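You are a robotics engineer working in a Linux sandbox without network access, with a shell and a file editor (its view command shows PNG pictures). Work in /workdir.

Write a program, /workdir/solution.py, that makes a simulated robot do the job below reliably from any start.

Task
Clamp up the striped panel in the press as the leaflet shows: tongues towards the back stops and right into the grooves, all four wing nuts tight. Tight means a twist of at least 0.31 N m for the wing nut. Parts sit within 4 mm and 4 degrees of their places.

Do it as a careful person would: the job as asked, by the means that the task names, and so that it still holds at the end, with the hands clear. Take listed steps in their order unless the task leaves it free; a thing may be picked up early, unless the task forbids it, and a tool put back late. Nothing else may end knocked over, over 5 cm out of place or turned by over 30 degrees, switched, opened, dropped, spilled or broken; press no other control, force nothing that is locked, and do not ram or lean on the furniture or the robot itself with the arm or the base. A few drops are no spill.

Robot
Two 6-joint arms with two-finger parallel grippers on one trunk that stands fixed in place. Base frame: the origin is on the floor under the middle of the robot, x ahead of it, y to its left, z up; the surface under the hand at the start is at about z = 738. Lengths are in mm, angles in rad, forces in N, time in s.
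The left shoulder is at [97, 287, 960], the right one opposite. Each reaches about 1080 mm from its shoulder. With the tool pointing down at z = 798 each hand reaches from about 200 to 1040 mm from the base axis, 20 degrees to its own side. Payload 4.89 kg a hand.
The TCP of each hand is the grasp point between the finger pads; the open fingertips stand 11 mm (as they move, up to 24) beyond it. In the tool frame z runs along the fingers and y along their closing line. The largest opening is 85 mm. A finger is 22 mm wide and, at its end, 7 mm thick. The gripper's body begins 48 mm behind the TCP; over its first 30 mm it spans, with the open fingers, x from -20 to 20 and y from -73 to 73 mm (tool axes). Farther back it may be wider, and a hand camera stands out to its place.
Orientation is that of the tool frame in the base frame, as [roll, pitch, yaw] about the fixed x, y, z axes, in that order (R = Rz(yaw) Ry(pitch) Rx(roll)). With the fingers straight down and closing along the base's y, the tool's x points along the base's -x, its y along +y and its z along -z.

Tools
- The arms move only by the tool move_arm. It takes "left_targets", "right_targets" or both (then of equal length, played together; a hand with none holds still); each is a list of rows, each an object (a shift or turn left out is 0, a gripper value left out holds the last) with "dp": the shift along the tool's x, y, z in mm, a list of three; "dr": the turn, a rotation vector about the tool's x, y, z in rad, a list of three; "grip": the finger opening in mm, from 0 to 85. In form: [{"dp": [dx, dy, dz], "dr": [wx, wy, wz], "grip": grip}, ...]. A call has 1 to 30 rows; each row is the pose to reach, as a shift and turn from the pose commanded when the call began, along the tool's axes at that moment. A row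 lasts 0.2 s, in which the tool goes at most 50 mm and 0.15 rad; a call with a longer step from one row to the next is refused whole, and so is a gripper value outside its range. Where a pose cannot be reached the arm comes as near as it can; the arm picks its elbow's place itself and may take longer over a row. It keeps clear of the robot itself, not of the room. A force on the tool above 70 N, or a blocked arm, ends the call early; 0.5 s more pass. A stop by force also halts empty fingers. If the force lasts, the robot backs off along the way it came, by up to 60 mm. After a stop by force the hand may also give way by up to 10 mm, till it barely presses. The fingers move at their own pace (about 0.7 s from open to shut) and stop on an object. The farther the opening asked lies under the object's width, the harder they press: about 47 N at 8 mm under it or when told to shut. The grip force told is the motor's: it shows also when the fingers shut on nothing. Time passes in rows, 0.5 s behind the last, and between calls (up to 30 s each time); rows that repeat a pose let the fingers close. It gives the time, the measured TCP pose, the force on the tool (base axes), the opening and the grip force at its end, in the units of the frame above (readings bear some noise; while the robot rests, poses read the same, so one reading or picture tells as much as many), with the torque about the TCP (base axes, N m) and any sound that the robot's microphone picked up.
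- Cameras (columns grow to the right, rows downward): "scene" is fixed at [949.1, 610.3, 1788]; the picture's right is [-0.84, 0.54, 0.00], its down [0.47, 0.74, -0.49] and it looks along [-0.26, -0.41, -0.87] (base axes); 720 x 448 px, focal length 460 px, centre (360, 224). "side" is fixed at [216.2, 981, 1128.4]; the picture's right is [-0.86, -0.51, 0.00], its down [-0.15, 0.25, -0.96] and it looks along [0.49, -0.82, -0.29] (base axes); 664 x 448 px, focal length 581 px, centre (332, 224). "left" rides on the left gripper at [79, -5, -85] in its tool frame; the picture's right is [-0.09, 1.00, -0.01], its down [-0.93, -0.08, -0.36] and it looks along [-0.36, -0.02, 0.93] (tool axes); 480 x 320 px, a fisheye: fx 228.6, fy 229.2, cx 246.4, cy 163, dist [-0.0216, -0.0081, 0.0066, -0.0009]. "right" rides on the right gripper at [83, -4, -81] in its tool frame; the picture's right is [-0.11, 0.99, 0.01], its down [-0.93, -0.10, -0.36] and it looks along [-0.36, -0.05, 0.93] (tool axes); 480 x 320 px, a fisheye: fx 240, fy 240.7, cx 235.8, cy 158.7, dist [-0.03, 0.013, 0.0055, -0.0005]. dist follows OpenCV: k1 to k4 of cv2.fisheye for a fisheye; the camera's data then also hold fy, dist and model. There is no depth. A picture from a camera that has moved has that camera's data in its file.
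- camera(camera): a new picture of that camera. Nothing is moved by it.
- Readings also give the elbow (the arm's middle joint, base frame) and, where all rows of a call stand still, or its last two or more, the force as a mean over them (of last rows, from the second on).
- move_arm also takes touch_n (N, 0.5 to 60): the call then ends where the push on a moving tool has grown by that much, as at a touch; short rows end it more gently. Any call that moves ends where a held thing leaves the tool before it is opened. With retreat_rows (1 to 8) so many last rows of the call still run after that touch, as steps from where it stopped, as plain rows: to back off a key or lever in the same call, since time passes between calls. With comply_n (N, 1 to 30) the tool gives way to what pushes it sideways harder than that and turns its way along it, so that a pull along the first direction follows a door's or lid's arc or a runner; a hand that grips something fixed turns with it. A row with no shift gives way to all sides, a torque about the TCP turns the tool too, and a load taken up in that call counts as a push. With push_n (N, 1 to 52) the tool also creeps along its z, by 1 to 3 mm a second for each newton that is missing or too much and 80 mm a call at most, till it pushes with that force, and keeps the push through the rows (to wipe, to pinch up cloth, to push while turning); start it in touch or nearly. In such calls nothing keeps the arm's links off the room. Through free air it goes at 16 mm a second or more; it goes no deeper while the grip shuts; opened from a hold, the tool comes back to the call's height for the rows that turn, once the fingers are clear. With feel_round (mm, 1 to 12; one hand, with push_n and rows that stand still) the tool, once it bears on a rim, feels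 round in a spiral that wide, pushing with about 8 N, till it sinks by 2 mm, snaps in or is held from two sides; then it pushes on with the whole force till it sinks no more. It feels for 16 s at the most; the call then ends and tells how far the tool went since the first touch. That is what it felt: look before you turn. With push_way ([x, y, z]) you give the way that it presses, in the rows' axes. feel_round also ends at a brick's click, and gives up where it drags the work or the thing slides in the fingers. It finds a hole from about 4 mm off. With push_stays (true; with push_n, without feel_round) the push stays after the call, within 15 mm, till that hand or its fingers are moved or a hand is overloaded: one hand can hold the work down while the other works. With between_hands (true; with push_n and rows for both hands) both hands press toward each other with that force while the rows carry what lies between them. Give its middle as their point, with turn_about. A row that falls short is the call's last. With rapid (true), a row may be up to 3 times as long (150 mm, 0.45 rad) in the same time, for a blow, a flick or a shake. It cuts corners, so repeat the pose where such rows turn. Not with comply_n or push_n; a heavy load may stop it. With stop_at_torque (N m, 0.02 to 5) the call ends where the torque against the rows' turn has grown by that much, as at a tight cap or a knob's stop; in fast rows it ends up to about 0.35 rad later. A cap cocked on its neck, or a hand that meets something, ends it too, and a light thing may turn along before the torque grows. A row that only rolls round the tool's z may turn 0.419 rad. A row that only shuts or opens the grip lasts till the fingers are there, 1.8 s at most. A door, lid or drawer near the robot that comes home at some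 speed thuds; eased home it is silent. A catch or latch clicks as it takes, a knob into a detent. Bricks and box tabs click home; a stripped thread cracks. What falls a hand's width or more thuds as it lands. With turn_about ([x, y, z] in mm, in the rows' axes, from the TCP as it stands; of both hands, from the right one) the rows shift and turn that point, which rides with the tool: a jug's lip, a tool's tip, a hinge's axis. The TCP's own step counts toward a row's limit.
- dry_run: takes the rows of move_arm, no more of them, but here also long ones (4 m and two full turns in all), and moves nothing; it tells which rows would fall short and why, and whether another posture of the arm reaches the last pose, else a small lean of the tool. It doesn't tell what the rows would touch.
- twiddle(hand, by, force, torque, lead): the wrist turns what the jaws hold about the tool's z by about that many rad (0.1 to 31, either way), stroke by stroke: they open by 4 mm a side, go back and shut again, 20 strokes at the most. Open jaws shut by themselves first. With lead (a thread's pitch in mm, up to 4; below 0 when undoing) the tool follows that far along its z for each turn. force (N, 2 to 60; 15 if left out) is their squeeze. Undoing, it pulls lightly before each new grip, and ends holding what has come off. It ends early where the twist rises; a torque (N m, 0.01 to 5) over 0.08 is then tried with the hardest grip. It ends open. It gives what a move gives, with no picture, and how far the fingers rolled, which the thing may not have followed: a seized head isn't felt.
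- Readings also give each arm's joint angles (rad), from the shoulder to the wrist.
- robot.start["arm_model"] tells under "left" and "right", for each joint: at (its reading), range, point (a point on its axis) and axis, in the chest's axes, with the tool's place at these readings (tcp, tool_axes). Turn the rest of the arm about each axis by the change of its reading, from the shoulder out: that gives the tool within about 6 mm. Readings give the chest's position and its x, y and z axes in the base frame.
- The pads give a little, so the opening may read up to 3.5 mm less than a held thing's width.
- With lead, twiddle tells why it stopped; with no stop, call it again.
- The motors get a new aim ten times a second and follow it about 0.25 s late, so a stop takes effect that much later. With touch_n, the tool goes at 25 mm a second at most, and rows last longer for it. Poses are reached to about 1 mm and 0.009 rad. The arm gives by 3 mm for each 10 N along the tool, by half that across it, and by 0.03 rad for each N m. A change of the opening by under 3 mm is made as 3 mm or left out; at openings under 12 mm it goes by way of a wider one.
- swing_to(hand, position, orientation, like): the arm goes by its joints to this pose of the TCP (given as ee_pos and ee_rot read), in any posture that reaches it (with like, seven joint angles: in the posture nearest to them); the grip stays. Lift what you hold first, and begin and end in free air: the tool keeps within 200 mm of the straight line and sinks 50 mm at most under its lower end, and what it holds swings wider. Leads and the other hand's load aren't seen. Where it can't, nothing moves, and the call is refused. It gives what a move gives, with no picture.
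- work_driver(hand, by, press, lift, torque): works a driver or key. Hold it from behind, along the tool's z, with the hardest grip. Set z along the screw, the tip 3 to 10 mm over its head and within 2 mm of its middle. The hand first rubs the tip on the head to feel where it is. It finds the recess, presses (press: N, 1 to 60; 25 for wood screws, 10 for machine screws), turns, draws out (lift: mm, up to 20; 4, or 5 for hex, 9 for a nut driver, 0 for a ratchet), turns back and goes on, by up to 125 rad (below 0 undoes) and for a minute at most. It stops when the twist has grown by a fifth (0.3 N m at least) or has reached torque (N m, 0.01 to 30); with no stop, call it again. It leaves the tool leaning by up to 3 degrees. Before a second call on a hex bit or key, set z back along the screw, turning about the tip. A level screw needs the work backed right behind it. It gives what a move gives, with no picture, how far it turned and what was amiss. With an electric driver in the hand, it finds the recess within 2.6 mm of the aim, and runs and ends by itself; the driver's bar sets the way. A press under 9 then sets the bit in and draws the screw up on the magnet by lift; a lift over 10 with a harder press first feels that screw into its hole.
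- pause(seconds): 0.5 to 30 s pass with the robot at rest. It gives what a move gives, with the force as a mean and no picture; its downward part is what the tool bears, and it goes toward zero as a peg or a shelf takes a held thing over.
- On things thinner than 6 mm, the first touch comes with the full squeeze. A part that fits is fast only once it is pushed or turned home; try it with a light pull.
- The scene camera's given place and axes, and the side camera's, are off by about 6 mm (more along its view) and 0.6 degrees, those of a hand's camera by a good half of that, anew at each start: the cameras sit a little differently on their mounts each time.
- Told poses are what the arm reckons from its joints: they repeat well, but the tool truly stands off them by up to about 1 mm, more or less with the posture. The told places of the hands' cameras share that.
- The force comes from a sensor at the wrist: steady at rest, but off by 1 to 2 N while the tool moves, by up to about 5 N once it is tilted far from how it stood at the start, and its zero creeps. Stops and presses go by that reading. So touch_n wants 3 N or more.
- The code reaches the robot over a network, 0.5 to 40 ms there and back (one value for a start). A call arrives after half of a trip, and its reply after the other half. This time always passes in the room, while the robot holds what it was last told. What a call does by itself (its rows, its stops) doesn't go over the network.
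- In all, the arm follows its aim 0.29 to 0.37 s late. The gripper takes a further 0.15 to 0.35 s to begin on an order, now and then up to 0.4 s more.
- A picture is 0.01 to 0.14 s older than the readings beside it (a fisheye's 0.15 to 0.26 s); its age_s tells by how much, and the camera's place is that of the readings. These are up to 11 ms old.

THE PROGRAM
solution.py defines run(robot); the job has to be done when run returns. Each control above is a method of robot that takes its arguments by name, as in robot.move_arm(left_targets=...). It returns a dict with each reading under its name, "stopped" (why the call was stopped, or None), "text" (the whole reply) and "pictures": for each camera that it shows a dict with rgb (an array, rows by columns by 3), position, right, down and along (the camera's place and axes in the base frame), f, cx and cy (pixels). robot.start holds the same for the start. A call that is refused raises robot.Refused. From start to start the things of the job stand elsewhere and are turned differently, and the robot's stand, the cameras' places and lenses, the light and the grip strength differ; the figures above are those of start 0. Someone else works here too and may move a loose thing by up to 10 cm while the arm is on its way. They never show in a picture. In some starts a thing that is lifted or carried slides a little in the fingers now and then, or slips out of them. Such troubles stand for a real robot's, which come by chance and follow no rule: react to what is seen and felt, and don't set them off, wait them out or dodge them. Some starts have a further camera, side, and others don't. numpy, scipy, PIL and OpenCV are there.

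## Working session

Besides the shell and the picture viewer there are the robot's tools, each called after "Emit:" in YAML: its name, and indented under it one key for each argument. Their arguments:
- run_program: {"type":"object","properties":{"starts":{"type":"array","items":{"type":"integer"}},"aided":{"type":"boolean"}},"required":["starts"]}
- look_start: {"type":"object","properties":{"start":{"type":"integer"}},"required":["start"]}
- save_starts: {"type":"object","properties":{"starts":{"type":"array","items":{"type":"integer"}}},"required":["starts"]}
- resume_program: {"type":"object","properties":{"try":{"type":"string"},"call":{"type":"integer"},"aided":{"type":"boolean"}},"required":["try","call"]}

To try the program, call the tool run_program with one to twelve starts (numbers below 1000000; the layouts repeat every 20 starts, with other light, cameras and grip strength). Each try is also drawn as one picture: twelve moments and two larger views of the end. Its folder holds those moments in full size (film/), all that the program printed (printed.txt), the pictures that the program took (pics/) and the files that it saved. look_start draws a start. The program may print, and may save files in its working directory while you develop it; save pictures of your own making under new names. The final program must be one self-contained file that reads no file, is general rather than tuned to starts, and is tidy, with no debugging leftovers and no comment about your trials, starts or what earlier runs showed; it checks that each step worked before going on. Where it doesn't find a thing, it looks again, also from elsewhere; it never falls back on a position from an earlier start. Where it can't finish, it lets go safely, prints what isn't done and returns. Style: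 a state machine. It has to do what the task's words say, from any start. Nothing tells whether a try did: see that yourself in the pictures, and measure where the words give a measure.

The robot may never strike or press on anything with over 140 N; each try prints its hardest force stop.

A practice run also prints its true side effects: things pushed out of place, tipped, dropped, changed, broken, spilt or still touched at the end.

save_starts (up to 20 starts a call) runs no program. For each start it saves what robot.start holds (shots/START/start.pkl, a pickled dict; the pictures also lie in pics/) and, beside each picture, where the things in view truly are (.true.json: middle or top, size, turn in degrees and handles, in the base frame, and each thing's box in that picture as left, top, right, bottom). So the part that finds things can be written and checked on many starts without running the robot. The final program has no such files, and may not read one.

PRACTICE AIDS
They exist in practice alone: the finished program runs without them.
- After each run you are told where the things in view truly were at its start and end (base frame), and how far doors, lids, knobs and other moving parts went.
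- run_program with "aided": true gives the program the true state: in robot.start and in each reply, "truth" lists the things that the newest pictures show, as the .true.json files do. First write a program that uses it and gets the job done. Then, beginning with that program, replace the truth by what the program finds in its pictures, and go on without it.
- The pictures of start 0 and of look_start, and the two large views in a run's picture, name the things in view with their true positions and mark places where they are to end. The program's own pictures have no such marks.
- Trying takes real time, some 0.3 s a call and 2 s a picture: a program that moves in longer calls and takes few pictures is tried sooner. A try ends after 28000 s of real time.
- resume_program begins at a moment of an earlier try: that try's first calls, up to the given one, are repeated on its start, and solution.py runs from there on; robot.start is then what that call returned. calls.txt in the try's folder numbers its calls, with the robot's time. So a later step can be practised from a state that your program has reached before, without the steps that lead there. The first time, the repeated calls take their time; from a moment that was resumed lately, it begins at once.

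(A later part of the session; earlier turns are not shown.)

```bash
cd /workdir; sed -n 1,360p src/50_job.py
```

```text
# ---------------------------------------------------------------- the workbench: seeing, carrying, taking and laying down

class Bench:
    """Both hands, and what is known about the things on the table."""

    SURVEY_POSTS = (((780, 250, 352, 0.25), (800, 480, 352, 0.25), (540, 480, 352, 0.0), (500, 200, 352, -0.1)),
                    ((700, 60, 340, 0.0), (850, 380, 300, 0.1), (680, 590, 280, 0.0), (460, 380, 280, -0.2),
                     (480, 60, 280, -0.2)))

    def __init__(self, robot):
        self.hands = self.left, self.right = Hand(robot, "left"), Hand(robot, "right")
        self.press = self.leaflet = None
        self.loose = []
        self.staves, self.bars = [], []  # the bodies that lie in the press
        self.screws = [Screw(x, y) for y in (RAIL_Y, -RAIL_Y) for x in (STUD_X, -STUD_X)]
        self.phantoms = []  # places where a close look showed nothing

    @property
    def table(self):
        return self.press.place[2] if self.press else ROUGH_TABLE_HEIGHT

    def fixtures(self):
        """The bodies that must not be touched in passing."""
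        return [body for body in (self.press, self.leaflet) if body] + self.staves + self.bars + self.screwed_nuts()

    def screwed_nuts(self):
        return [screw.nut(self.press) for screw in self.screws if screw.caught_at]

    def neighbours(self, part):
        return [other.body for other in self.loose if other is not part]

    def park(self, hand):
        place = np.array([480.0, hand.side * 480.0, self.table + 352])
        if np.linalg.norm(hand.aim - place) > 30:
            hand.move(place, pointing_down(0.0), via=self.route(hand, (place, pointing_down(0.0)), hand.gap))

    def route(self, hand, end, gap):
        """The stations of the lowest way to a pose that passes well above everything."""
        start, outside = (hand.aim, hand.aim_axes), hand.outside(gap)
        bodies = self.fixtures() + self.neighbours(hand.part)
        for height in np.arange(max(start[0][2], end[0][2]), self.table + 450, 20):
            via = [hand.within_reach(np.r_[place[:2], height], axes) for place, axes in (start, end)]
            swept = np.concatenate([place + outside @ axes.T for place, axes in [via[0], *hand.path(*via, 25.0, 0.17)]])
            if swept[:, 2].min() > self.table + 48 and clearance(swept, bodies) > 14:
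                return [pose for pose, near in zip(via, (start, end)) if np.linalg.norm(pose[0] - near[0]) > 1]
        raise Stuck(f"there is no free way for the {hand.name} hand")

    def travel(self, hand, place, axes, grip=None, rest=3):
        self.park(self.left if hand is self.right else self.right)
        end = hand.within_reach(np.array(place, float), axes)
        hand.move(*end, via=self.route(hand, end, max(hand.gap, grip or 0)), grip=grip, rest=rest)
        if hand.distance(*end) > 2.2:
            hand.aim, hand.aim_axes = hand.place, hand.axes
            hand.move(*end, rest=rest)

    def look_from(self, hand, place, yaw, lean=0.0):
        self.travel(hand, place, pointing_down(yaw, lean), grip=WIDE_OPEN)
        return hand.look()

    def look_at(self, hand, place, axes, height):
        """A picture from at least this height over a place, and higher where something stands in the way."""
        place = np.r_[place[:2], self.table + height]
        while place[2] < self.table + 350 and clearance(place + hand.outside(WIDE_OPEN) @ axes.T, self.fixtures()) < 15:
            place[2] += 10
        self.travel(hand, place, axes, grip=WIDE_OPEN)
        return hand.look()

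    def hands_for(self, place):
        """Both hands, the one that gets to a place more easily first."""
        return sorted(self.hands, key=lambda hand: -hand.spare_reach(place, pointing_down(0.0)))

    def calibrate(self, hand):
        """Fits the press, and with it the true place of the hand's camera, to pictures from all round."""
        for x, y in ((690, 30), (760, -60), (620, 110)):
            views = [self.look_from(hand, [x, hand.side * y, self.table + 372], 0.0)]
            press = self.press or find_press(views[0], self.table)
            if not press:
                continue
            for *offset, yaw, lean in ((-20, 0, 195, 1.5, 0.0), (-90, -70, 145, 0.8, 0.3), (-130, 0, 135, 0.0, 0.6),
                                       (-90, 70, 145, -0.8, 0.3), (-20, 0, 195, -1.5, 0.0), (0, 0, 165, 0.0, -0.25)):
                views.append(self.look_from(hand, press.place + offset, yaw, lean))
            press, support = fit(press, views, [20, 20, 20, 0, 0, 0.1, 0.05], (12, 8, 5, 3, 2, 2), mount=hand.mount)
            if support > 0.7:
                self.press = hand.press = press
                return
            hand.mount[:] = 0.0
        raise Stuck("the press was not found")

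    def survey_views(self, posts):
        views = []
        for hand in self.hands:
            own = [self.look_from(hand, [x, hand.side * y, self.table + height], 0.0, lean) for x, y, height, lean in posts]
            if not hand.table_tone.any():
                plan = Plan(own, ((400, 900), sorted((hand.side * 150, hand.side * 600))), self.table, 8.0)
                hand.table_tone[:] = np.median(plan.tones[plan.seen], axis=0)
            views += own
        self.leaflet = find_leaflet(views, self.press) or self.leaflet
        for view, body in itertools.product(views, self.fixtures()):
            if body is not self.press:
                view.hide(body.corners)
        return views

    def survey(self, wanted):
        """Finds the loose parts, so many of each kind; where some are missing, it looks from further places."""
        views, fallen = [], []
        for posts, least in zip(self.SURVEY_POSTS, (0.3, 0.1)):
            views += self.survey_views(posts)
            found, missing = [], list(wanted)
            for find, needed in ((find_sticks, least + 0.2), (find_nuts, least)):
                sightings = [(clearness * self.credit(body), kind, body)
                             for clearness, kind, body in find(views, WORK_AREA, self.table, self.press.scale)]
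                for clearness, kind, body in sorted(sightings, key=lambda entry: -entry[0]):
                    taken = self.fixtures() + [part.body for part in found]
                    if kind in missing and clearness > needed and clearance(body.middle, taken) > 7:
                        missing.remove(kind)
                        found.append(self.known_part(kind, body))
            if not missing or ("nut" in missing and self.bars and (fallen := self.search_panel())):
                break
        self.loose = found + fallen

    def search_panel(self):
        """Looks for a nut that has fallen on the work in the press."""
        press = self.right.press
        views = [self.look_at(self.right, press.world([85, y, 0]), pointing_down(press.yaw), 190)
                 for y in (-110, -35, 35, 110)]
        nut = find_fallen_nut(views, press)
        return [Part("nut", nut, nut.place[2] - press.place[2])] if nut and self.credit(nut) > 0.4 else []

    def credit(self, body):
        """A sighting counts for less far out from the press, and where a close look has shown nothing."""
        letdowns = sum(np.linalg.norm(body.middle - place) < 12 for place in self.phantoms)
        return ramp(np.linalg.norm(body.place - self.press.place), 760, 600) * 0.7 ** letdowns

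    def known_part(self, kind, body):
        """The part from before if it still lies there, so that it need not be inspected again."""
        for part in self.loose:
            if (part.kind == kind and np.linalg.norm(part.body.place - body.place) < 7
                    and abs(wrap(part.body.yaw - body.yaw, PI)) + abs(part.body.tilt - body.tilt) < 0.1):
                return part
        return Part(kind, body)

    def relocate(self, hand, part, views, leeway):
        """Fits a part on the table to close pictures; it must lie within the leeway of where it was seen before."""
        if part.level:
            return
        before, floor = part.body, hand.press.place[2]
        if part.tipped:
            body, share = NutMatch(views, before.middle).fit(before)
            there = share > 0.2
        elif part.kind == "nut":
            area = square(before.place, 30)
            guesses = [before.shifted(z=floor - before.place[2])]
            guesses += [body.turned(yaw=PI * (np.cos(body.yaw - before.yaw) < 0))
                        for clearness, body in find_standing_nuts(views, area, floor, before.scale) if clearness > 0.45]
            body, support = best_fit(guesses, views, [2, 2, 0, 0, 0, 0.1, 0], (3, 2, 2), [self.press])
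            there = support > 0.5 and NutMatch(views, body.middle).share(body) > 0.15
        else:
            guesses = [before.shifted(y=shift, z=floor - before.place[2]) for shift in (0.0, -2.5, 2.5)]
            body, support = best_fit(guesses, views, [5, 3, 0, 0, 0, 0.03, 0], (3, 2, 2), [self.press])
            there = support > 0.5
        if not there or np.linalg.norm(body.place - before.place) > leeway:
            self.miss(part)
        part.body = body

    def miss(self, part, fault="is not where it was seen"):
        self.phantoms.append(part.body.middle)
        self.loose.remove(part)
        raise Mishap(f"the {part.kind} {fault}")

    def inspect_nut(self, part):
        """Looks at a nut from three sides, to tell how it lies."""
        place = part.body.middle
        hand = self.hands_for(place)[0]
        views = []
        for yaw, back, height in ((1.6, 0, 115), (0.0, 60, 130), (-1.6, 0, 115)):
            axes = pointing_down(hand.heading(place) + yaw)
            views.append(self.look_at(hand, place - back * axes[:, 0], axes, height))
        body, share = identify_nut(views, np.r_[place[:2], hand.press.place[2]], part.body.scale)
        if share < 0.25:
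            self.miss(part)
        part.body, part.inspected = body, True

    def inspect_stave(self, part):
        """Looks at a stave from above and from both sides, to tell its edges apart."""
        hand = self.hands_for(part.body.place)[0]
        part.body = part.body.turned(yaw=PI * (np.cos(part.body.yaw - hand.heading(part.body.place)) < 0))
        place, yaw = part.body.place, part.body.yaw
        heading = hand.heading(place)
        views = {}
        for side in (1, 0, -1):
            facing = heading + np.clip(wrap(yaw - heading) - side * PI / 2, -2.5, 2.5)
            views[side] = self.look_at(hand, place - (not side) * 20 * part.body.axes[:, 0],
                                       pointing_down(facing, 0.6 * abs(side)), 112)
        self.relocate(hand, part, list(views.values()), 12)
        others = self.fixtures() + self.neighbours(part)
        tongue = {side: tongue_sign(views[0], part.body, side, others) for side in (1, -1)}
        groove = {side: groove_sign(views[side], part.body, side, others) for side in (1, -1)}
        tongued = abs(tongue[1] - tongue[-1]) > 0.25
        back = max(tongue, key=tongue.get) if tongued else min(groove, key=groove.get)
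        part.body = part.body.turned(yaw=PI * (back < 0))
        part.body.shape = TONGUED_STAVE if tongued else PLAIN_STAVE
        part.groove = groove[-back]
        if part.kind == "walnut":
            part.inspected = tongued
        else:
            part.inspected = np.isfinite(part.groove) if tongued else part.groove - groove[back] > 0.06

    def roominess(self, part, grasp):
        """How much room the open hand has at a grasp, up to a comfortable 4 mm; a loose neighbour may be grazed."""
        place, axes = grasp.pose(part.body)
        points = place + gripper_surface(round(grasp.opening)) @ axes.T
        return min(4.0, clearance(points, self.fixtures()), 2.5 + clearance(points, self.neighbours(part)) / 2)

    def best_grasp(self, part, choices):
        """Of the pairs of hand and grasp within reach, the roomiest and handiest, with its room."""
        rated = [(hand, grasp, self.roominess(part, grasp))
                 for hand, grasp in choices if hand.reaches(*grasp.pose(part.body), lift=60)]
        return max(rated, key=lambda entry: 2 * entry[2] - entry[1].awkwardness, default=(None, None, -np.inf))

    def pick(self, hand, part, grasp):
        """Takes a part, looking at it anew at each stage of the way down."""
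        place, axes = grasp.pose(part.body)
        self.relocate(hand, part, [self.look_at(hand, place, axes, part.level + 115)], 12)
        place, axes = grasp.pose(part.body)
        hand.move(grip=grasp.opening)
        hand.move(place + UP * 30, axes, via=[hand.within_reach(np.r_[place[:2], hand.aim[2]], axes)], step=25, rest=3)
        self.relocate(hand, part, [hand.look()], 4)
        if hand.feel(grasp.pose(part.body)[0] - hand.aim, 8, step=4):
            raise Mishap(f"the fingers met something beside the {part.kind}")
        hand.move(rest=1)
        self.relocate(hand, part, [hand.look()], 4)
        hand.move(grip=0, rest=1)
        if abs(hand.gap - grasp.width) > 3:
            hand.release(grasp.opening)
            self.miss(part, "has another width than it seemed to have")
        self.loose.remove(part)
        hand.part = part
        hand.hold(part.body)
        nominal = Body(part.body.shape, -grasp.offset @ grasp.axes, grasp.axes.T, part.body.scale)
        hand.load.place[1], hand.load.axes = nominal.place[1], nominal.axes
        self.lift(hand)

    def lift(self, hand):
        """Lifts the load, after drawing it out from under the panel's overhang if it lies there."""
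        column = hand.held_body().surface()[:, None] + np.outer((15, 30, 45, 60), UP)
        draws = np.outer(np.arange(0, 200, 4), -self.press.axes[:, 1])
        draw = next(draw for draw in draws if clearance(column + draw, self.staves) > 5)
        if draw.any():
            hand.move(hand.aim + draw + UP * 2, step=4, rest=1)
        hand.rise(60, step=20)

    def sight_load(self, hand, view):
        """Sees how the part sits in the fingers, where it may have slid; a nut is too small to show its depth."""
        held = hand.held_body()
        between_pads = abs(hand.load.axes[1]).round()
        depths = (0.0,) if hand.part.kind == "nut" else (0.0, 6.0)
        spread = np.r_[6 - 5.3 * between_pads[:2], max(depths), 0.01 + 0.1 * between_pads, 0]
        body, support = fit(held, [view], np.minimum(spread, [1, 1, 3, 1, 1, 1, 0]), (4, 3, 2))
        slid = [held.shifted(*hand.load.axes.T @ [x, 0, z]) for z in depths for x in (0, -4, 4, -8, 8, -12, 12)]
        guesses = [held] + [guess for guess in slid[1:] if view.project(guess.corners)[:, 1].min() > 8]
        other, other_support = best_fit(guesses, [view], spread, (8, 5, 3, 2))
        if max(support, other_support) < 0.5:
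            raise Mishap(f"the {hand.part.kind} sits askew in the fingers")
        hand.hold(other if other_support > support + 0.08 else body)

    def bring(self, hand, target, height):
        """Carries the load to a height over its target in the press, and lines it up there by sight."""
        place, axes = tool_pose(hand.load, target)
        self.travel(hand, place + UP * (height + 12), axes)
        view = hand.look()
        self.sight_load(hand, view)
        press, _ = fit(hand.press, [view], [1, 1, 0.5, 0, 0, 0.003, 0], (4, 2, 2), [hand.held_body(), *self.staves, *self.bars])
        above = Body(target.shape, press.world(hand.press.local(target.place)) + UP * height,
                     press.axes @ hand.press.axes.T @ target.axes, target.scale)
        hand.move(*tool_pose(hand.load, above), step=10, rest=1)
        for _ in range(3):
            error = (above.place - hand.held_body().place) * [1, 1, 0]
            if np.linalg.norm(error) < 0.35:
                break
            hand.move(hand.aim + 0.8 * error, rest=1)

    def lower(self, hand, target, force=5):
        """Lowers the load until it bears; gives by how much it then stands above its target."""
        hand.feel(-UP * (hand.held_body().place[2] - target.place[2] + 8), force)
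        return hand.held_body().place[2] - target.place[2]

    def free_spot(self, hand):
        """A place on the table in front of the press where the load can be laid with room all round."""
        spots, bodies = [], self.fixtures() + self.neighbours(None)
        for y, x, yaw in itertools.product((0, 70, -70, 140, -140, 210, -210, 280), (-225, -285), (PI / 2, -PI / 2)):
            spot = Body(hand.load.shape, hand.press.place + hand.press.axes @ [x, y, 0], turn_z(hand.press.yaw + yaw), hand.load.scale)
            if hand.part.tipped:
                spot.axes = pointing_down(spot.yaw, righting_lean(hand.load.axes)) @ hand.load.axes
                spot.place[2] += spot.place[2] - spot.world(NUT_CORNERS)[:, 2].min()
            place, axes = tool_pose(hand.load, spot)
            if hand.reaches(place, axes, lift=60):
                spots.append((min(clearance(place + hand.outside(hand.gap) @ axes.T, bodies), 60), spot))
        if not spots:
            raise Stuck(f"there is no place to lay the {hand.part.kind} down")
        return max(spots, key=lambda entry: entry[0])[1]

    def put_aside(self, hand):
        """Lays the load at a free place; a tipped nut is swung as far upright as the hand can lean."""
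        part, spot = hand.part, self.free_spot(hand)
        place, axes = tool_pose(hand.load, spot)
        self.travel(hand, place + UP * 30, axes, rest=1)
        self.lower(hand, spot)
        part.body, part.level, part.inspected = spot, 0.0, part.inspected and not part.tipped
        self.loose.append(part)
        hand.release(hand.gap + 20)
        hand.rise(60)

    def shift(self, part):
        """Brings a part that is tipped or hard to get at to a free place, where both hands reach it."""
        choices = [(hand, grasp) for hand in self.hands_for(part.body.place) for grasp in shifting_grasps(hand, part)]
        hand, grasp, room = self.best_grasp(part, choices)
        if room < -1:
            raise Stuck(f"a {part.kind} lies where no hand can take it")
        self.pick(hand, part, grasp)
        self.put_aside(hand)

    def fetch(self, parts, hands, grasps, targets):
        """Takes one of the parts so that it can go to one of its targets; gives the hand and the target.

        Where none can be taken so, one is shifted to a free place instead, and None is given.
        """
        def target_for(hand, grasp):
            target = min(targets(hand.press), key=lambda body: abs(hand.wrist_turn(*grasp.pose(body))))
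            return target if hand.reaches(*grasp.pose(target), lift=30) else None

        for part in parts:
            ranked = [hand for hand in self.hands_for(part.body.place) if hand in hands]
            hand, grasp, room = self.best_grasp(part, [(hand, grasp) for hand in ranked for grasp in grasps(hand, part)
                                                       if grasp.fit_for_work and target_for(hand, grasp)])
            if room > 2:
                self.pick(hand, part, grasp)
                return hand, target_for(hand, grasp)
        self.shift(parts[0])
        return None


# ---------------------------------------------------------------- the job, as a state machine

class Job(Bench):
    """Each state is a method that does one step, checks it and gives the next state."""

    STAVE_KINDS = ("pine", "walnut", "pine", "walnut", "pine")
    SPANNER_GAP, BACKLASH = 24.0, 0.68  # the fingers turn a nut like a fork, standing either side of its wings
    FREE_RUN = 7 * PI  # so far a nut turns without reaching the bar
    SNUG, TIGHT = 0.12, 1.2  # N m; hand-tight is well over the 0.31 asked for, and draws the bar flat
    PATIENCE = 14

    def __init__(self, robot):
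        super().__init__(robot)
        self.robot = robot
        self.misfits = []  # how far each stave on the rails is from the fence, and from its seat
        self.mishaps = 0
```

```bash
cd /workdir; sed -n 361,710p src/50_job.py; cat tmp/a8.py; cat build.py; cat dev/trace.py
```

```text
    @property
    def staves_home(self):
        limit = 3.0 if self.bars else 2.0
        return sum(-3.0 < along < limit and across < limit for along, across in self.misfits)

    def run(self):
        state = self.find_bearings
        while state:
            try:
                state = state()
            except (Mishap, self.robot.Refused) as trouble:
                print(f"Trouble: {trouble}.")
                self.mishaps += 1
                state = self.recover if self.mishaps <= self.PATIENCE else self.withdraw
            except Stuck as trouble:
                print(f"Cannot go on: {trouble}.")
                state = self.withdraw

    def find_bearings(self):
        for hand in (self.right, self.left):
            if not hand.press:
                self.calibrate(hand)
        if self.staves:
            self.check_panel()
        self.survey([*self.STAVE_KINDS[len(self.staves):], *["bar"] * (2 - len(self.bars)),
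                     *["nut" for screw in self.screws if not screw.caught_at]])
        return self.choose_step

    def choose_step(self):
        if self.staves_home < len(self.staves) and not any(screw.twist for screw in self.screws):
            return self.push_home
        if any(not part.inspected for part in self.loose if part.kind != "nut"):
            return self.sort_staves
        if len(self.staves) < len(self.STAVE_KINDS):
            return self.lay_stave
        if len(self.bars) < 2:
            return self.lay_bar
        if any(screw.caught_at and screw.turned < self.FREE_RUN - 1 and not screw.twist for screw in self.screws):
            return self.run_down
        if any(part.tipped or not part.inspected for part in self.loose):
            return self.sort_nuts
        if not all(screw.caught_at for screw in self.screws):
            return self.start_nut
        if not all(screw.tight for screw in self.screws):
            return self.tighten
        return self.withdraw

    def stock(self, kind, count=1):
        """The loose parts of a kind, the nearest to the front of the press first."""
        parts = [part for part in self.loose if part.kind == kind]
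        if len(parts) < count:
            raise Mishap(f"a {kind} is missing")
        return sorted(parts, key=lambda part: np.linalg.norm(part.body.place - self.press.world([-200, 0, 0])))

    def sort_staves(self):
        """Tells the edges of the next stave apart, at a free place if its neighbours hide them."""
        part = min((part for part in self.loose if part.kind != "nut" and not part.inspected), key=lambda part: part.body.place[1])
        self.inspect_stave(part)
        if not part.inspected:
            self.shift(part)
            self.inspect_stave(part)
        if not part.inspected:
            raise Mishap(f"the edges of a {part.kind} stave cannot be told apart")
        return self.choose_step

    def sort_nuts(self):
        """Sees how the next nut lies, and stands it up on the table if it has fallen."""
        part = min((part for part in self.loose if part.tipped or not part.inspected), key=lambda part: part.body.place[1])
        if part.level:
            self.shift(part)
        for _ in range(5):
            self.inspect_nut(part)
            if not part.tipped:
                return self.choose_step
            self.shift(part)
        raise Mishap("a nut keeps falling over")

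    def staves_for(self, row):
        """The panel runs from the pine with no tongue at the stops to the pine with no groove in front."""
        if self.STAVE_KINDS[row] == "walnut":
            return self.stock("walnut")
        pines = self.stock("pine", self.STAVE_KINDS[row:].count("pine"))
        if sum(not part.tongued for part in pines) != (row == 0):
            for part in pines:
                part.inspected = False
            raise Mishap("the pine staves' edges do not add up")
        return [min(pines, key=lambda part: (part.tongued, -part.groove))]

    def stave_seat(self, press, row):
        place = press.world([STOP_X - STAVE_WIDTH * (row + 0.5), FENCE_Y - HALF_LENGTH, BED])
        return Body(TONGUED_STAVE if row else PLAIN_STAVE, place, press.axes @ turn_z(-PI / 2), press.scale)

    def lay_stave(self):
        """Sets the next stave on the rails, short of its seat, and slides it up to the fence if that reaches so far."""
        row = len(self.staves)
        short = 26 if row else 50
        taken = self.fetch(self.staves_for(row), self.hands, stick_grasps,
                           lambda press: [self.stave_seat(press, row).shifted(8, -short)])
        if not taken:
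            return self.choose_step
        hand, target = taken
        self.bring(hand, target, 17)
        if abs(self.lower(hand, target)) > 5:
            raise Mishap("the stave does not lie on the rails")
        if self.press.local(target.place)[0] > FENCE_END:
            hand.rise(1.0)
            hand.feel(hand.press.axes[:, 1] * 15, 4, step=1.5)
        self.staves.append(hand.held_body())
        self.misfits.append((0.0, short))
        hand.release(hand.gap + 8)
        hand.rise(34)
        return self.push_home

    def push(self, hand, face, way, distance, forces):
        """Pushes a stave along a way with the back of a finger, until the foot of its face has come so far, to a point."""
        axes = min((pointing_down(np.arctan2(way[1], way[0]) + side * PI / 2) for side in (1, -1)),
                   key=lambda axes: abs(hand.wrist_turn(face, axes)) + np.linalg.norm(rotvec(axes.T @ hand.axes)) / 2)
        home = face - way * FINGER_THICKNESS + UP * (fingertip(0.0) + 1)
        start = home - way * (distance + 6)
        self.travel(hand, start + UP * 40, axes, grip=0, rest=2)
        if hand.feel(start - hand.aim, 6, step=5):
            raise Mishap("the fingers met something beside the stave")
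        if distance > 8:
            hand.feel(home - way * 8 - hand.aim, 15, step=5)
        for force in forces:
            hand.feel(home + way * (force / 3 + 3) - hand.aim, force, step=1.2)
            if (home - hand.place) @ way < 1.5:
                break
        hand.move(hand.place - way * 8, axes)

    def hand_at_press(self):
        return min(self.hands, key=lambda hand: np.linalg.norm(hand.place - self.press.place))

    def check_panel(self):
        """Sees from over the fence how the staves lie on the rails, and whether the bars are on their studs."""
        hand = self.hand_at_press()
        view = self.look_at(hand, hand.press.world([6, 48, 0]), pointing_down(hand.press.yaw - PI / 2), 185)
        for bar in self.bars:
            if stick_likeness(lengthwise_tone(view, bar, 0.0, BAR_HEIGHT, ()))["bar"] < 0.2:
                self.bars.remove(bar)
                raise Mishap("a bar is off its studs")
        for row in range(len(self.staves)):
            seat = self.stave_seat(hand.press, row)
            guesses = [Body(PLAIN_STAVE, seat.world([0, -across, 0]), seat.axes, seat.scale) for across in range(0, 26, 5)]
            stave, support = best_fit(guesses, [view], [0, 5, 0, 0, 0, 0.03, 0], (4, 2, 2), [hand.press, *self.bars])
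            if support < 0.5:
                raise Mishap("a stave cannot be made out on the rails")
            along = end_shortfall(view, stave)
            across = abs(seat.local(stave.place)[1]) + HALF_LENGTH * abs(wrap(stave.yaw - seat.yaw))
            self.staves[row], self.misfits[row] = stave.shifted(along), (along, across)

    def push_home(self):
        """Pushes the staves into one another and against the stops, and endwise against the fence where need be."""
        forward, leftward, _ = self.press.axes.T
        for _ in range(3):
            for row, (along, across) in enumerate(self.misfits):
                if along > 2 and across < 6:
                    end = self.stave_seat(self.right.press, row).world([HALF_LENGTH, 0, 0])
                    self.push(self.right, end, leftward, along, (12, 30))
            hand = self.hand_at_press()
            edge = self.stave_seat(hand.press, len(self.staves) - 1).world([0, -STAVE_WIDTH / 2, 0])
            self.push(hand, edge, forward, self.misfits[-1][1] + 2, (22, 48))
            self.check_panel()
            if self.staves_home == len(self.staves):
                return self.choose_step
        raise Mishap("the staves do not go home")

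    def lay_bar(self):
        """Threads a bar on a pair of studs and lowers it on to the panel."""
        bars = self.stock("bar")
        if self.bars:
            side = -np.sign(self.press.local(self.bars[0].place)[1])
        else:
            side = np.sign(self.press.local(bars[0].body.place)[1])
        taken = self.fetch(bars, self.hands, stick_grasps, lambda press: [
            Body(BAR, press.world([0, side * RAIL_Y, BED + STAVE_HEIGHT]), turn_z(press.yaw + yaw), press.scale)
            for yaw in (0, PI)])
        if not taken:
            return self.choose_step
        hand, seat = taken
        studs = (STUD_TOP - BED - STAVE_HEIGHT) * seat.scale
        for x, y, yaw in ((0, 0, 0), (0, 0, 0), (0, 0.8, 0), (0, -0.8, 0), (0, 0, 0.008), (0, 0, -0.008), (1, 0, 0), (-1, 0, 0)):
            target = seat.shifted(x, y).turned(yaw=yaw)
            self.bring(hand, target, studs + 4)
            if self.lower(hand, target) < 7:
                self.bars.append(seat)
                hand.release(hand.gap + 14)
                hand.rise(50)
                self.check_panel()
                return self.choose_step
        raise Mishap("the bar does not go over the studs")

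    def stance(self, hand, screw):
        """The direction in which a hand faces a stud, and the least lean with which it reaches it."""
        place = screw.top(hand.press) + UP * 55
        yaw = hand.heading(place)
        leans = [lean for lean in np.arange(0, 0.41, 0.02) if hand.spare_reach(place, pointing_down(yaw, lean)) > 16]
        return yaw, min(leans, default=np.inf)

    def start_nut(self):
        """Sets a nut on a bare stud, gives it a first turn and tries it with a light pull."""
        screw = next(screw for screw in self.screws if not screw.caught_at)
        nuts = self.stock("nut")
        nearer = self.hands_for(nuts[0].body.place)[0]
        hand = min(self.hands, key=lambda hand: self.stance(hand, screw)[1] + 0.05 * (hand is not nearer))
        yaw, lean = self.stance(hand, screw)
        if not np.isfinite(lean):
            raise Stuck(f"no hand reaches the {screw.name} stud")
        taken = self.fetch(nuts, [hand], lambda _, part: nut_grasps(part, lean), lambda press: [
            Body(NUT, screw.top(press), turn_z(yaw + quarter * PI / 2), press.scale) for quarter in range(4)])
        if not taken:
            return self.choose_step
        seat = taken[1]
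        for _ in range(3):
            self.bring(hand, seat, 6)
            if self.lower(hand, seat, 3) < -7:
                continue
            hand.feel_round(4)
            nut = hand.held_body()
            nut.axes = turn_z(-0.5) @ nut.axes
            hand.move(*tool_pose(hand.load, nut), roll=0.08, rest=1)
            if hand.feel(UP * 7, 4, step=1.2):
                screw.caught_at, screw.yaw = seat.place[2] - 1.7, nut.yaw
                hand.release(hand.gap + 14)
                return self.run_down
        raise Mishap("the nut does not take the thread")

    def engage(self, hand, screw):
        """Stands the fingers either side of a nut's wings, with the wrist wound back; gives how far they can turn it."""
        nut, (heading, lean) = screw.nut(hand.press), self.stance(hand, screw)
        wound = 1.2 + wrap(screw.yaw - heading - 1.2, PI)
        axes = pointing_down(heading, lean) @ turn_z(-wound)
        place = nut.world([0, 0, WING_TIP_HEIGHT]) - axes[:, 2] * (fingertip(self.SPANNER_GAP) - 7 * nut.scale)
        opening = WING_SPAN * nut.scale + 14
        if np.linalg.norm(hand.aim - place) < 12:
            hand.release(opening)
            hand.roll(hand.wrist_turn(hand.aim, hand.aim_axes) - hand.wrist_turn(place, axes), 0.4)
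            hand.move(place, axes)
        else:
            self.disengage()
            self.travel(hand, place + UP * 34, axes, grip=opening, rest=1)
            if hand.feel(place - hand.aim, 8, step=5):
                raise Mishap(f"the fingers met something at the {screw.name} nut")
        hand.move(grip=self.SPANNER_GAP, rest=1)
        if hand.gap > self.SPANNER_GAP + 6:
            screw.yaw += PI / 2
            hand.release(opening)
            raise Mishap(f"the wings of the {screw.name} nut stand across the fingers")
        return wound + hand.WRIST_RANGE - self.BACKLASH

    def disengage(self):
        for hand in self.hands:
            if any(screw.caught_at and np.linalg.norm(hand.place - screw.top(self.press)) < 45 for screw in self.screws):
                hand.release(WING_SPAN * self.press.scale + 14)
                hand.rise(40)

    def stroke(self, hand, screw, angle, pace, twist=0.0):
        """Turns a nut on by an angle at most: briskly until it resists, then in measured steps up to the twist.

        Notes the twist with which the nut resisted, and gives how far it turned.
        """
        def turned():
            return hand.wrist_turn(hand.place, start) - hand.wrist_turn(hand.place, hand.axes) - self.BACKLASH

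        angle = min(angle, self.engage(hand, screw))
        start, zero, unloaded = hand.aim_axes, hand.torque[2], hand.force
        hand.roll(self.BACKLASH - 0.3, 0.3)
        resisted = hand.roll(angle + 0.3, pace, stop_at_torque=self.SNUG + pace / 3)
        felt, step = 0.0, 0.04
        while resisted and felt < twist and turned() < angle and np.linalg.norm(hand.force - unloaded) < 12:
            hand.roll(step, 0.13, rest=2)
            before, felt = felt, hand.torque[2] - zero
            step = 0.12 if before > self.SNUG and 0 <= felt - before + 0.03 < 2.5 * step else 0.04
        screw.twist = max(felt, self.SNUG) if resisted else 0.0
        screw.turned += max(turned(), 0.0)
        screw.yaw -= max(turned(), 0.0)
        return turned()

    def run_down(self):
        """Runs the newest nut down to just above the bar; one nut alone would tip the bar."""
        screw = next(screw for screw in self.screws if screw.caught_at and screw.turned < self.FREE_RUN - 1 and not screw.twist)
        hand = min(self.hands, key=lambda hand: (np.linalg.norm(hand.place - screw.top(self.press)) > 60,
                                                 self.stance(hand, screw)[1]))
        while screw.turned < self.FREE_RUN - 0.1 and not screw.twist:
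            self.stroke(hand, screw, self.FREE_RUN - screw.turned, 0.35)
        self.disengage()
        if all(screw.caught_at for screw in self.screws):
            self.check_panel()
        return self.choose_step

    def tighten(self):
        """Draws the two nuts of a bar down by turns, so that the bar stays level, until neither yields any more."""
        side = next(screw.y for screw in self.screws if not screw.tight)
        hand = self.left if side > 0 else self.right
        pair = [screw for screw in reversed(self.screws) if screw.y == side]
        while slack := [screw for screw in pair if not screw.twist]:
            screw = min(slack, key=lambda screw: screw.turned)
            if screw.turned > 2 * self.FREE_RUN:
                raise Stuck(f"the {screw.name} nut turns without getting tight")
            self.stroke(hand, screw, PI, 0.1)
        for twist in (self.TIGHT / 2, *[self.TIGHT] * 5):
            yielded = [self.stroke(hand, screw, PI, 0.04, twist) for screw in pair]
            if max(yielded) < 0.25 and min(screw.twist for screw in pair) > 0.8 * self.TIGHT:
                break
        else:
            raise Mishap("the nuts of a bar keep yielding")
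        for screw in pair:
            screw.tight = True
        self.disengage()
        self.check_panel()
        return self.choose_step

    def free_hands(self):
        """Lifts both hands clear, letting go of whatever is fast, and lays any load aside."""
        self.disengage()
        for hand in self.hands:
            if hand.place[2] < self.table + 140:
                if hand.feel(UP * 12, 12, step=3):
                    hand.release(hand.gap + 14)
                hand.rise(self.table + 155 - hand.place[2], step=5, touch_n=25)
            if hand.part:
                self.put_aside(hand)

    def recover(self):
        self.free_hands()
        return self.find_bearings

    def withdraw(self):
        try:
            self.free_hands()
            for hand in self.hands:
                self.park(hand)
        except (Mishap, Stuck, self.robot.Refused) as trouble:
            print(f"Trouble in withdrawing: {trouble}.")
        counts = (("staves are home", self.staves_home, len(self.STAVE_KINDS)), ("bars are laid", len(self.bars), 2),
                  ("nuts are tight", sum(screw.tight for screw in self.screws), len(self.screws)))
        undone = [f"only {done} of {total} {what}" for what, done, total in counts if done < total]
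        print(f"Not done: {', '.join(undone)}." if undone else "The panel is clamped up.")


def run(robot):
    Job(robot).run()
import sys,re; sys.path.insert(0,'/workdir/dev')
from ds import *
run='033_start88'
R=run_views(run); job=run_state(run,330); press=job.right.press
ims=[]
for n in (428,902):
    V=[R[k].v for k in sorted(R) if k<=n][-4:]
    pickle.dump([vars(v) for v in V],open(f'/workdir/tmp/fallen{n}.pkl','wb'))
    pl=S.Plan(V,S.square(press.place,150),press.world([0,0,66])[2],1.0)
    w=S.ndimage.gaussian_filter(pl.tones[...,1]+pl.tones[...,2],1.)
    t=pl.tones+V[0].table_tone
    ims.append(np.clip(np.exp(np.stack([t[...,0]-t[...,2],t[...,0],t[...,0]+t[...,1]],-1)),0,255).astype(np.uint8))
    ims.append(cv2.applyColorMap(np.clip((w+.1)*320,0,255).astype(np.uint8),cv2.COLORMAP_JET))
    loc=press.local(pl.points)*press.scale
    for c in ((-42,37),(60,2),(5,-5)): print(n,c,np.percentile(w[np.linalg.norm(loc[...,:2]-c,axis=2)<18],[2,10,25,50]))
mont(ims,'/workdir/tmp/a1.png',4,1)
"""build.py [final] | [resume TRY N FIRST [extra.py]]"""
import sys,glob,pickle
s=''.join(open(f).read() for f in sorted(glob.glob('/workdir/src/*.py')))
a=sys.argv[1:]
if a[:1]!=['final']: s+=open('/workdir/dev/trace.py').read()
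if a[:1]==['resume']:
    s+='\n_RESUME=%r\n'%pickle.dumps((int(a[2]),pickle.load(open(f'/workdir/runs/{a[1]}/state_{a[2]}.pkl','rb')),a[3]))
    for f in a[4:]: s+=open(f).read()
elif a[:1]==['with']:
    for f in a[1:]: s+=open(f).read()
compile(s,'solution.py','exec'); open('/workdir/solution.py','w').write(s)


# ---- development tracing
import sys, pickle, time, traceback, builtins
np.set_printoptions(precision=2, suppress=True, linewidth=220)
_L = open('trace.txt', 'w'); _G = {'t': 0, 'n': 0, 'job': None, 'views': []}
def _log(*a):
    builtins.print('%4d %6.1f' % (_G['n'], _G['t']), *a, file=_L, flush=True)
def print(*a):
    _log('PRINT', *a); builtins.print('[%d]' % _G['n'], *[str(x)[:70] for x in a])
def _rel(p):
    j = _G['job']
    return np.asarray(p) if not (j and j.press) else (np.asarray(p) - j.press.place) @ j.press.axes
class _Robot:
    def __init__(s, r): s.r = r; s.start = r.start; s.Refused = r.Refused
    def __getattr__(s, k):
        def f(**kw):
            o = getattr(s.r, k)(**kw); _G['n'] += 1; _G['t'] = o.get('time', _G['t'])
            ex = [l for l in o['text'].split('\n') if l and not l.startswith(('time', 'left_', 'right_', 'chest'))]
            if k != 'camera':
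                h = 'left' if 'left_targets' in kw or kw.get('hand') == 'left' else 'right'
                _log('   .', h[0], len(kw.get(h + '_targets', ())), {a: b for a, b in kw.items() if 'targets' not in a} or '', _rel(o[h + '_ee_pos']), 'F', np.array(o[h + '_force']), 'Tz', o[h + '_ft_torque'][2], 'gap', o[h + '_finger_gap'], ' '.join(e[:110] for e in ex if not e.startswith(('stops so far', 'left joints', 'right joints'))))
            return o
        return f
def _wrap(cls, name, after=None, before=None):
    f = getattr(cls, name)
    @functools.wraps(f)
    def g(self, *a, **k):
        if before: before(self, *a, **k)
        r = f(self, *a, **k)
        if after: _log(name, after(self, r, *a, **k))
        return r
    setattr(cls, name, g)
def _b(b): return '%s %.1f' % (_rel(b.place), np.degrees(b.yaw))
def _snap(name):
    def f(j):
        _log('STATE', name)
        rb = j.robot
        for o in (j, *j.hands): o.robot = None
        try: pickle.dump(_pack(j), open('state_%d.pkl' % _G['n'], 'wb'))
        finally:
            for o in (j, *j.hands): o.robot = rb
    return f
_SH = {k: v for k, v in globals().items() if isinstance(v, Shape)}
def _pack(o, memo=None):
    memo = {} if memo is None else memo
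    if isinstance(o, Shape): return {'@shape': [k for k, v in _SH.items() if v is o][0]}
    if isinstance(o, (list, tuple)): return [_pack(x, memo) for x in o]
    if type(o).__name__ in ('Job', 'Hand', 'Body', 'Part', 'Screw', 'Grasp'):
        if id(o) not in memo:
            memo[id(o)] = d = {'@cls': type(o).__name__}; d.update({k: _pack(v, memo) for k, v in vars(o).items()})
        return memo[id(o)]
    return o
def _unpack(o, memo):
    if isinstance(o, list): return [_unpack(x, memo) for x in o]
    if isinstance(o, dict) and '@shape' in o: return _SH[o['@shape']]
    if isinstance(o, dict) and '@cls' in o:
        if id(o) not in memo:
            memo[id(o)] = x = object.__new__(globals()[o['@cls']]); vars(x).update({k: _unpack(v, memo) for k, v in o.items() if k != '@cls'})
        return memo[id(o)]
    return o
for _n in 'find_bearings sort_staves sort_nuts lay_stave push_home lay_bar start_nut run_down tighten recover withdraw check_work'.split():
    if hasattr(Job, _n): _wrap(Job, _n, before=_snap(_n))
_wrap(Bench, 'calibrate', lambda s, r, h: (h.name, h.press.place, round(np.degrees(h.press.yaw), 2), round(h.press.scale * 260, 1), h.mount * [1, 1, 1, 1e3, 1e3, 1e3]))
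_wrap(Bench, 'survey', lambda s, r, *a: '; '.join(p.kind + ' ' + _b(p.body) for p in s.loose))
_wrap(Bench, 'inspect_stave', lambda s, r, p: (p.kind, p.tongued, p.inspected, p.groove, _b(p.body)))
_wrap(Bench, 'best_grasp', lambda s, r, p, c: '%s %s %s room %.1f' % (p.kind, r[0] and r[0].name, r[1] and '%s %s play %.1f' % (r[1].offset, r[1].axes[:, 2], r[1].opening - r[1].width), r[2]))
_wrap(Bench, 'sight_load', lambda s, r, h, *a: '%s %s %s slid %s mrad %s' % (h.part.kind, r, h.load.place, h.load.place - _G['lp'], (1e3 * rotvec(h.load.axes @ _G['la'].T)).round()), lambda s, h, *a: _G.update(la=h.load.axes, lp=h.load.place))
_wrap(Bench, 'lower', lambda s, r, *a, **k: round(r, 2))
_wrap(Job, 'stroke', lambda s, r, h, sc, *a, **k: '%s adv %.2f half turns %.2f twist %.2f' % (sc.name, r, sc.turned / PI, sc.twist))
_wrap(Job, 'check_panel', lambda s, r, *a: np.round(s.misfits, 1).tolist())
_wrap(Bench, 'search_panel', lambda s, r: [_b(p.body) for p in r])
Job.PATIENCE = 8
def _wf(name, fmt):
    f = globals()[name]
    def g(*a, **k):
        r = f(*a, **k)
        if sys._getframe(1).f_code.co_name not in ('find_sticks', 'find_nuts'): _log('  ', name, fmt(r, *a))
        return r
    globals()[name] = g
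_wf('best_fit', lambda r, g, *a: '%s sup %.2f moved %s' % (_b(r[0]), r[1], g[0].local(r[0].place)))
_wf('identify_nut', lambda r, *a: '%s tilt %.0f share %.2f' % (_b(r[0]), np.degrees(r[0].tilt), r[1]))
_wf('tongue_sign', lambda r, *a: (a[2], round(r, 2)))
_wf('groove_sign', lambda r, *a: (a[2], round(r, 2)))
_look = Hand.look
def _look2(h):
    v = _look(h); _G['views'].append(dict(n=_G['n'], hand=h.name, place=h.place, axes=h.axes, gap=h.gap, view={**vars(v), 'rgb': v.rgb.astype(np.uint8), 'usable': np.packbits(v.usable)})); return v
Hand.look = _look2
def run(robot):
    rb = _Robot(robot); job = Job(rb)
    try:
        if '_RESUME' in globals():
            _G['n'], state, first = pickle.loads(_RESUME); old = _unpack(state, {})
            for new, h in zip(job.hands, old.hands): vars(h).update({k: v for k, v in vars(new).items() if k not in vars(h)})
            vars(job).update(vars(old))
            for o in (job, *job.hands): o.robot = rb
            def once():
                del job.find_bearings
                return globals()[first](job) if first in globals() else getattr(job, first)
            job.find_bearings = once
        _G['job'] = job
        job.run()
    except Exception:
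        _log(traceback.format_exc()); builtins.print(traceback.format_exc()[-600:])
    finally:
        pickle.dump(_G['views'], open('views.pkl', 'wb'))
```

```bash
cd /workdir; cat dev/ds.py; cat tmp/ed.py; cat dev/tries.py; cat tmp/chaos.py; cd tmp; python3 a8.py
```

```text
import os; os.environ['OMP_NUM_THREADS']='1'; os.environ['OPENBLAS_NUM_THREADS']='1'
import pickle,sys,numpy as np,types,glob,time,cv2
sys.path.insert(0,'/workdir/dev')
from mont import mont
from dbg import draw
S=types.ModuleType('S'); sys.modules['S']=S
exec(compile(''.join(open(f).read() for f in sorted(glob.glob('/workdir/src/*.py'))),'all','exec'),S.__dict__)
np.set_printoptions(precision=2,suppress=True,linewidth=200)
SETS={int(f.split('start')[1].split('/')[0]):f for f in sorted(glob.glob('/workdir/runs/01[45]_start*/P.pkl'))}
def load(s): return pickle.load(open(SETS[s],'rb'))
def view(p,mount,tone=np.zeros(3)):
    v=S.View(p,mount,tone)
    for c in S.finger_hulls(p['gap'],1.5 if mount.any() else 6.0): v.hide(p['tcp']+c@p['tR'].T)
    return v
AB={'grooved pine stave':'G','walnut stave':'W','middle pine stave':'M','tongued pine stave':'T','red clamp bar':'B','wing nut':'n'}
def truths(P):
    out=[]
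    for t in P['T']:
        if not any(np.linalg.norm(np.subtract(t['centre'],u['centre']))<6 for u in out): out.append(t)
    return out

C=pickle.load(open('/workdir/tmp/cal.pkl','rb'))
def setup(s):
    P=load(s); tone={}
    for h,sd in (('left',1),('right',-1)):
        pl=S.Plan([view(P[h+'s%d'%i],C[s,h][3]) for i in range(4)],((400,900),sorted((sd*150,sd*600))),740,8.)
        tone[h]=np.median(pl.tones[pl.seen],0)
    pl,yaw,sc,m,tz=C[s,'left']
    return P,S.Body(S.PRESS,pl,S.turn_z(yaw),sc),lambda k:view(P[k],C[s,P[k]['hand']][3],tone[P[k]['hand']])

def run_views(run):
    """call number -> record with .v = View"""
    out={}
    for r in pickle.load(open(f'/workdir/runs/{run}/views.pkl','rb')):
        v=object.__new__(S.View); vars(v).update(r['view']); v.rgb=v.rgb.astype(np.float32)
        v.usable=np.unpackbits(v.usable)[:v.rgb.shape[0]*v.rgb.shape[1]].reshape(v.rgb.shape[:2])>0
        out[r['n']]=types.SimpleNamespace(v=v,**{k:r[k] for k in r if k!='view'})
    return out
def _unpack(o,memo):
    if isinstance(o,list): return [_unpack(x,memo) for x in o]
    if isinstance(o,dict) and '@shape' in o: return getattr(S,o['@shape'])
    if isinstance(o,dict) and '@cls' in o:
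        if id(o) not in memo:
            memo[id(o)]=x=object.__new__(getattr(S,o['@cls'])); vars(x).update({k:_unpack(v,memo) for k,v in o.items() if k!='@cls'})
        return memo[id(o)]
    return o
def run_state(run,n):
    ns=sorted(int(f.split('_')[-1][:-4]) for f in glob.glob(f'/workdir/runs/{run}/state_*.pkl'))
    n=max(k for k in ns if k<=n)
    return _unpack(pickle.load(open(f'/workdir/runs/{run}/state_{n}.pkl','rb')),{})
def sub(path, old, new, count=1):
    s=open(path).read()
    assert s.count(old)>=1, (path, old)
    assert count!=1 or s.count(old)==1, ('many', path, old)
    open(path,'w').write(s.replace(old,new))
def method(path, name, new, indent='    '):
    """replace a def (with its body) by new text"""
    import re
    s=open(path).read()
    m=re.search(r'^'+indent+r'def '+name+r'\(.*?(?=^'+indent+r'(?:def |@)|^\S|\Z)' if indent else r'^def '+name+r'\(.*?\n(?=^[^\s)]|\Z)', s, re.S|re.M)
    assert m, name
    tail=m[0][len(m[0].rstrip()):]
    open(path,'w').write(s[:m.start()]+(new.strip('\n')+tail if new.strip() else '')+s[m.end():])
V,T,H,G,J=['/workdir/src/'+f for f in ('10_vision.py','20_things.py','30_hand.py','40_grasps.py','50_job.py')]
import sys,re,glob
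for f in sorted(glob.glob(f'/workdir/runs/{sys.argv[1]}*/trace.txt')):
    o=[];st=None
    for l in open(f):
        l=re.sub(r", 'push_way': \[.*?\]",'',l)
        if m:=re.search(r'STATE (\w+)',l):
            st=m[1]
            if st in('lay_bar','start_nut'): o.append('|'+st[-3])
        if st in('lay_bar','start_nut'):
            if m:=re.search(r'sight_load \w+ \w+ \[\s*(\S+)',l): x=float(m[1])
            if m:=re.search(r'\. (\w) \d+ .*?\[\s*(\S+)\s+(\S+)\s+([\d.]+).*gap (\S+)',l):
                p=[float(v) for v in m.groups()[1:]]
                if 'feel_round' in l: o[-1]+='(%.1f,%.1f,%.1f)'%tuple(a-b for a,b in zip(p[:3],q))
                h,q=m[1],p
            if m:=re.search(r'lower (\S+)',l): o.append('aside' if q[0]<-150 else f'{h}{float(m[1]):.1f}'+('W' if q[3]>36 else ''))
    print(f.split('/')[-2][9:],' '.join(o).replace('|n aside ','').replace('|b aside ',''))

# drops a carried nut at a random point over the press; skips the running down so that many drops fit in one try
_C = {'left': DROPS, 'rng': np.random.default_rng(SEED), 'truth': []}
Job.PATIENCE = 25
_bring = Bench.bring
def _bring2(s, hand, target, height):
    if hand.part.kind in KINDS and _C['left'] > 0:
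        _C['left'] -= 1
        place, axes = tool_pose(hand.load, target); end = hand.within_reach(place + UP * (height + 12), axes)
        s.park(s.left if hand is s.right else s.right)
        st = [(hand.aim, hand.aim_axes), *s.route(hand, end, hand.gap), end]
        poses = [p for a, b in zip(st, st[1:]) for p in hand.path(a, b)] + [end] * 2
        over = [i for i, p in enumerate(poses) if abs(s.press.local(p[0])[:2]).max() < SPAN]
        k = max(_C['rng'].choice(over) - 2, 0)
        if k > 3: hand.play(poses[:k - 3]); poses = poses[k - 3:]; k = 3
        rows = [{"dp": ((p - hand.aim) @ hand.aim_axes).tolist(), "dr": rotvec(hand.aim_axes.T @ a).tolist()} for p, a in poses[:k + 5]]
        rows[k]['grip'] = hand.gap + 8
        hand.note(hand.robot.move_arm(**{f"{hand.name}_targets": rows})); hand.aim, hand.aim_axes = poses[:k + 5][-1]
        hand.part = hand.load = None
        raise Mishap("DROP")
    return _bring(s, hand, target, height)
Bench.bring = _bring2
_ga = _Robot.__getattr__
def _ga2(s, k):
    f = _ga(s, k)
    def g(**kw):
        o = f(**kw)
        if k == 'camera': _C['truth'] += o.get('truth') or []
        return o
    return g
_Robot.__getattr__ = _ga2
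def _tr(s, r, *a):
    U = []
    for t in _C['truth']:
        if any(k in t['name'].replace('walnut', 'WAL').split() or (k == 'walnut' and k in t['name']) for k in KINDS) and not any(np.linalg.norm(np.subtract(t['centre'], u['centre'])) < 6 for u in U): U.append(t)
    return 'TRUTH ' + '; '.join('%s y%d t%s' % (_rel(t['centre']).round(), t['yaw'], t.get('tilt')) for t in U)
_wrap(Bench, 'survey', _tr, lambda *a: _C['truth'].clear())
if 'nut' in KINDS: Job.run_down = lambda s: s.withdraw
428 (-42, 37) [0.03 0.06 0.15 0.38]
428 (60, 2) [0.25 0.28 0.29 0.29]
428 (5, -5) [0.17 0.18 0.2  0.21]
902 (-42, 37) [0.03 0.06 0.14 0.35]
902 (60, 2) [0.06 0.09 0.22 0.39]
902 (5, -5) [0.14 0.14 0.15 0.17]
```

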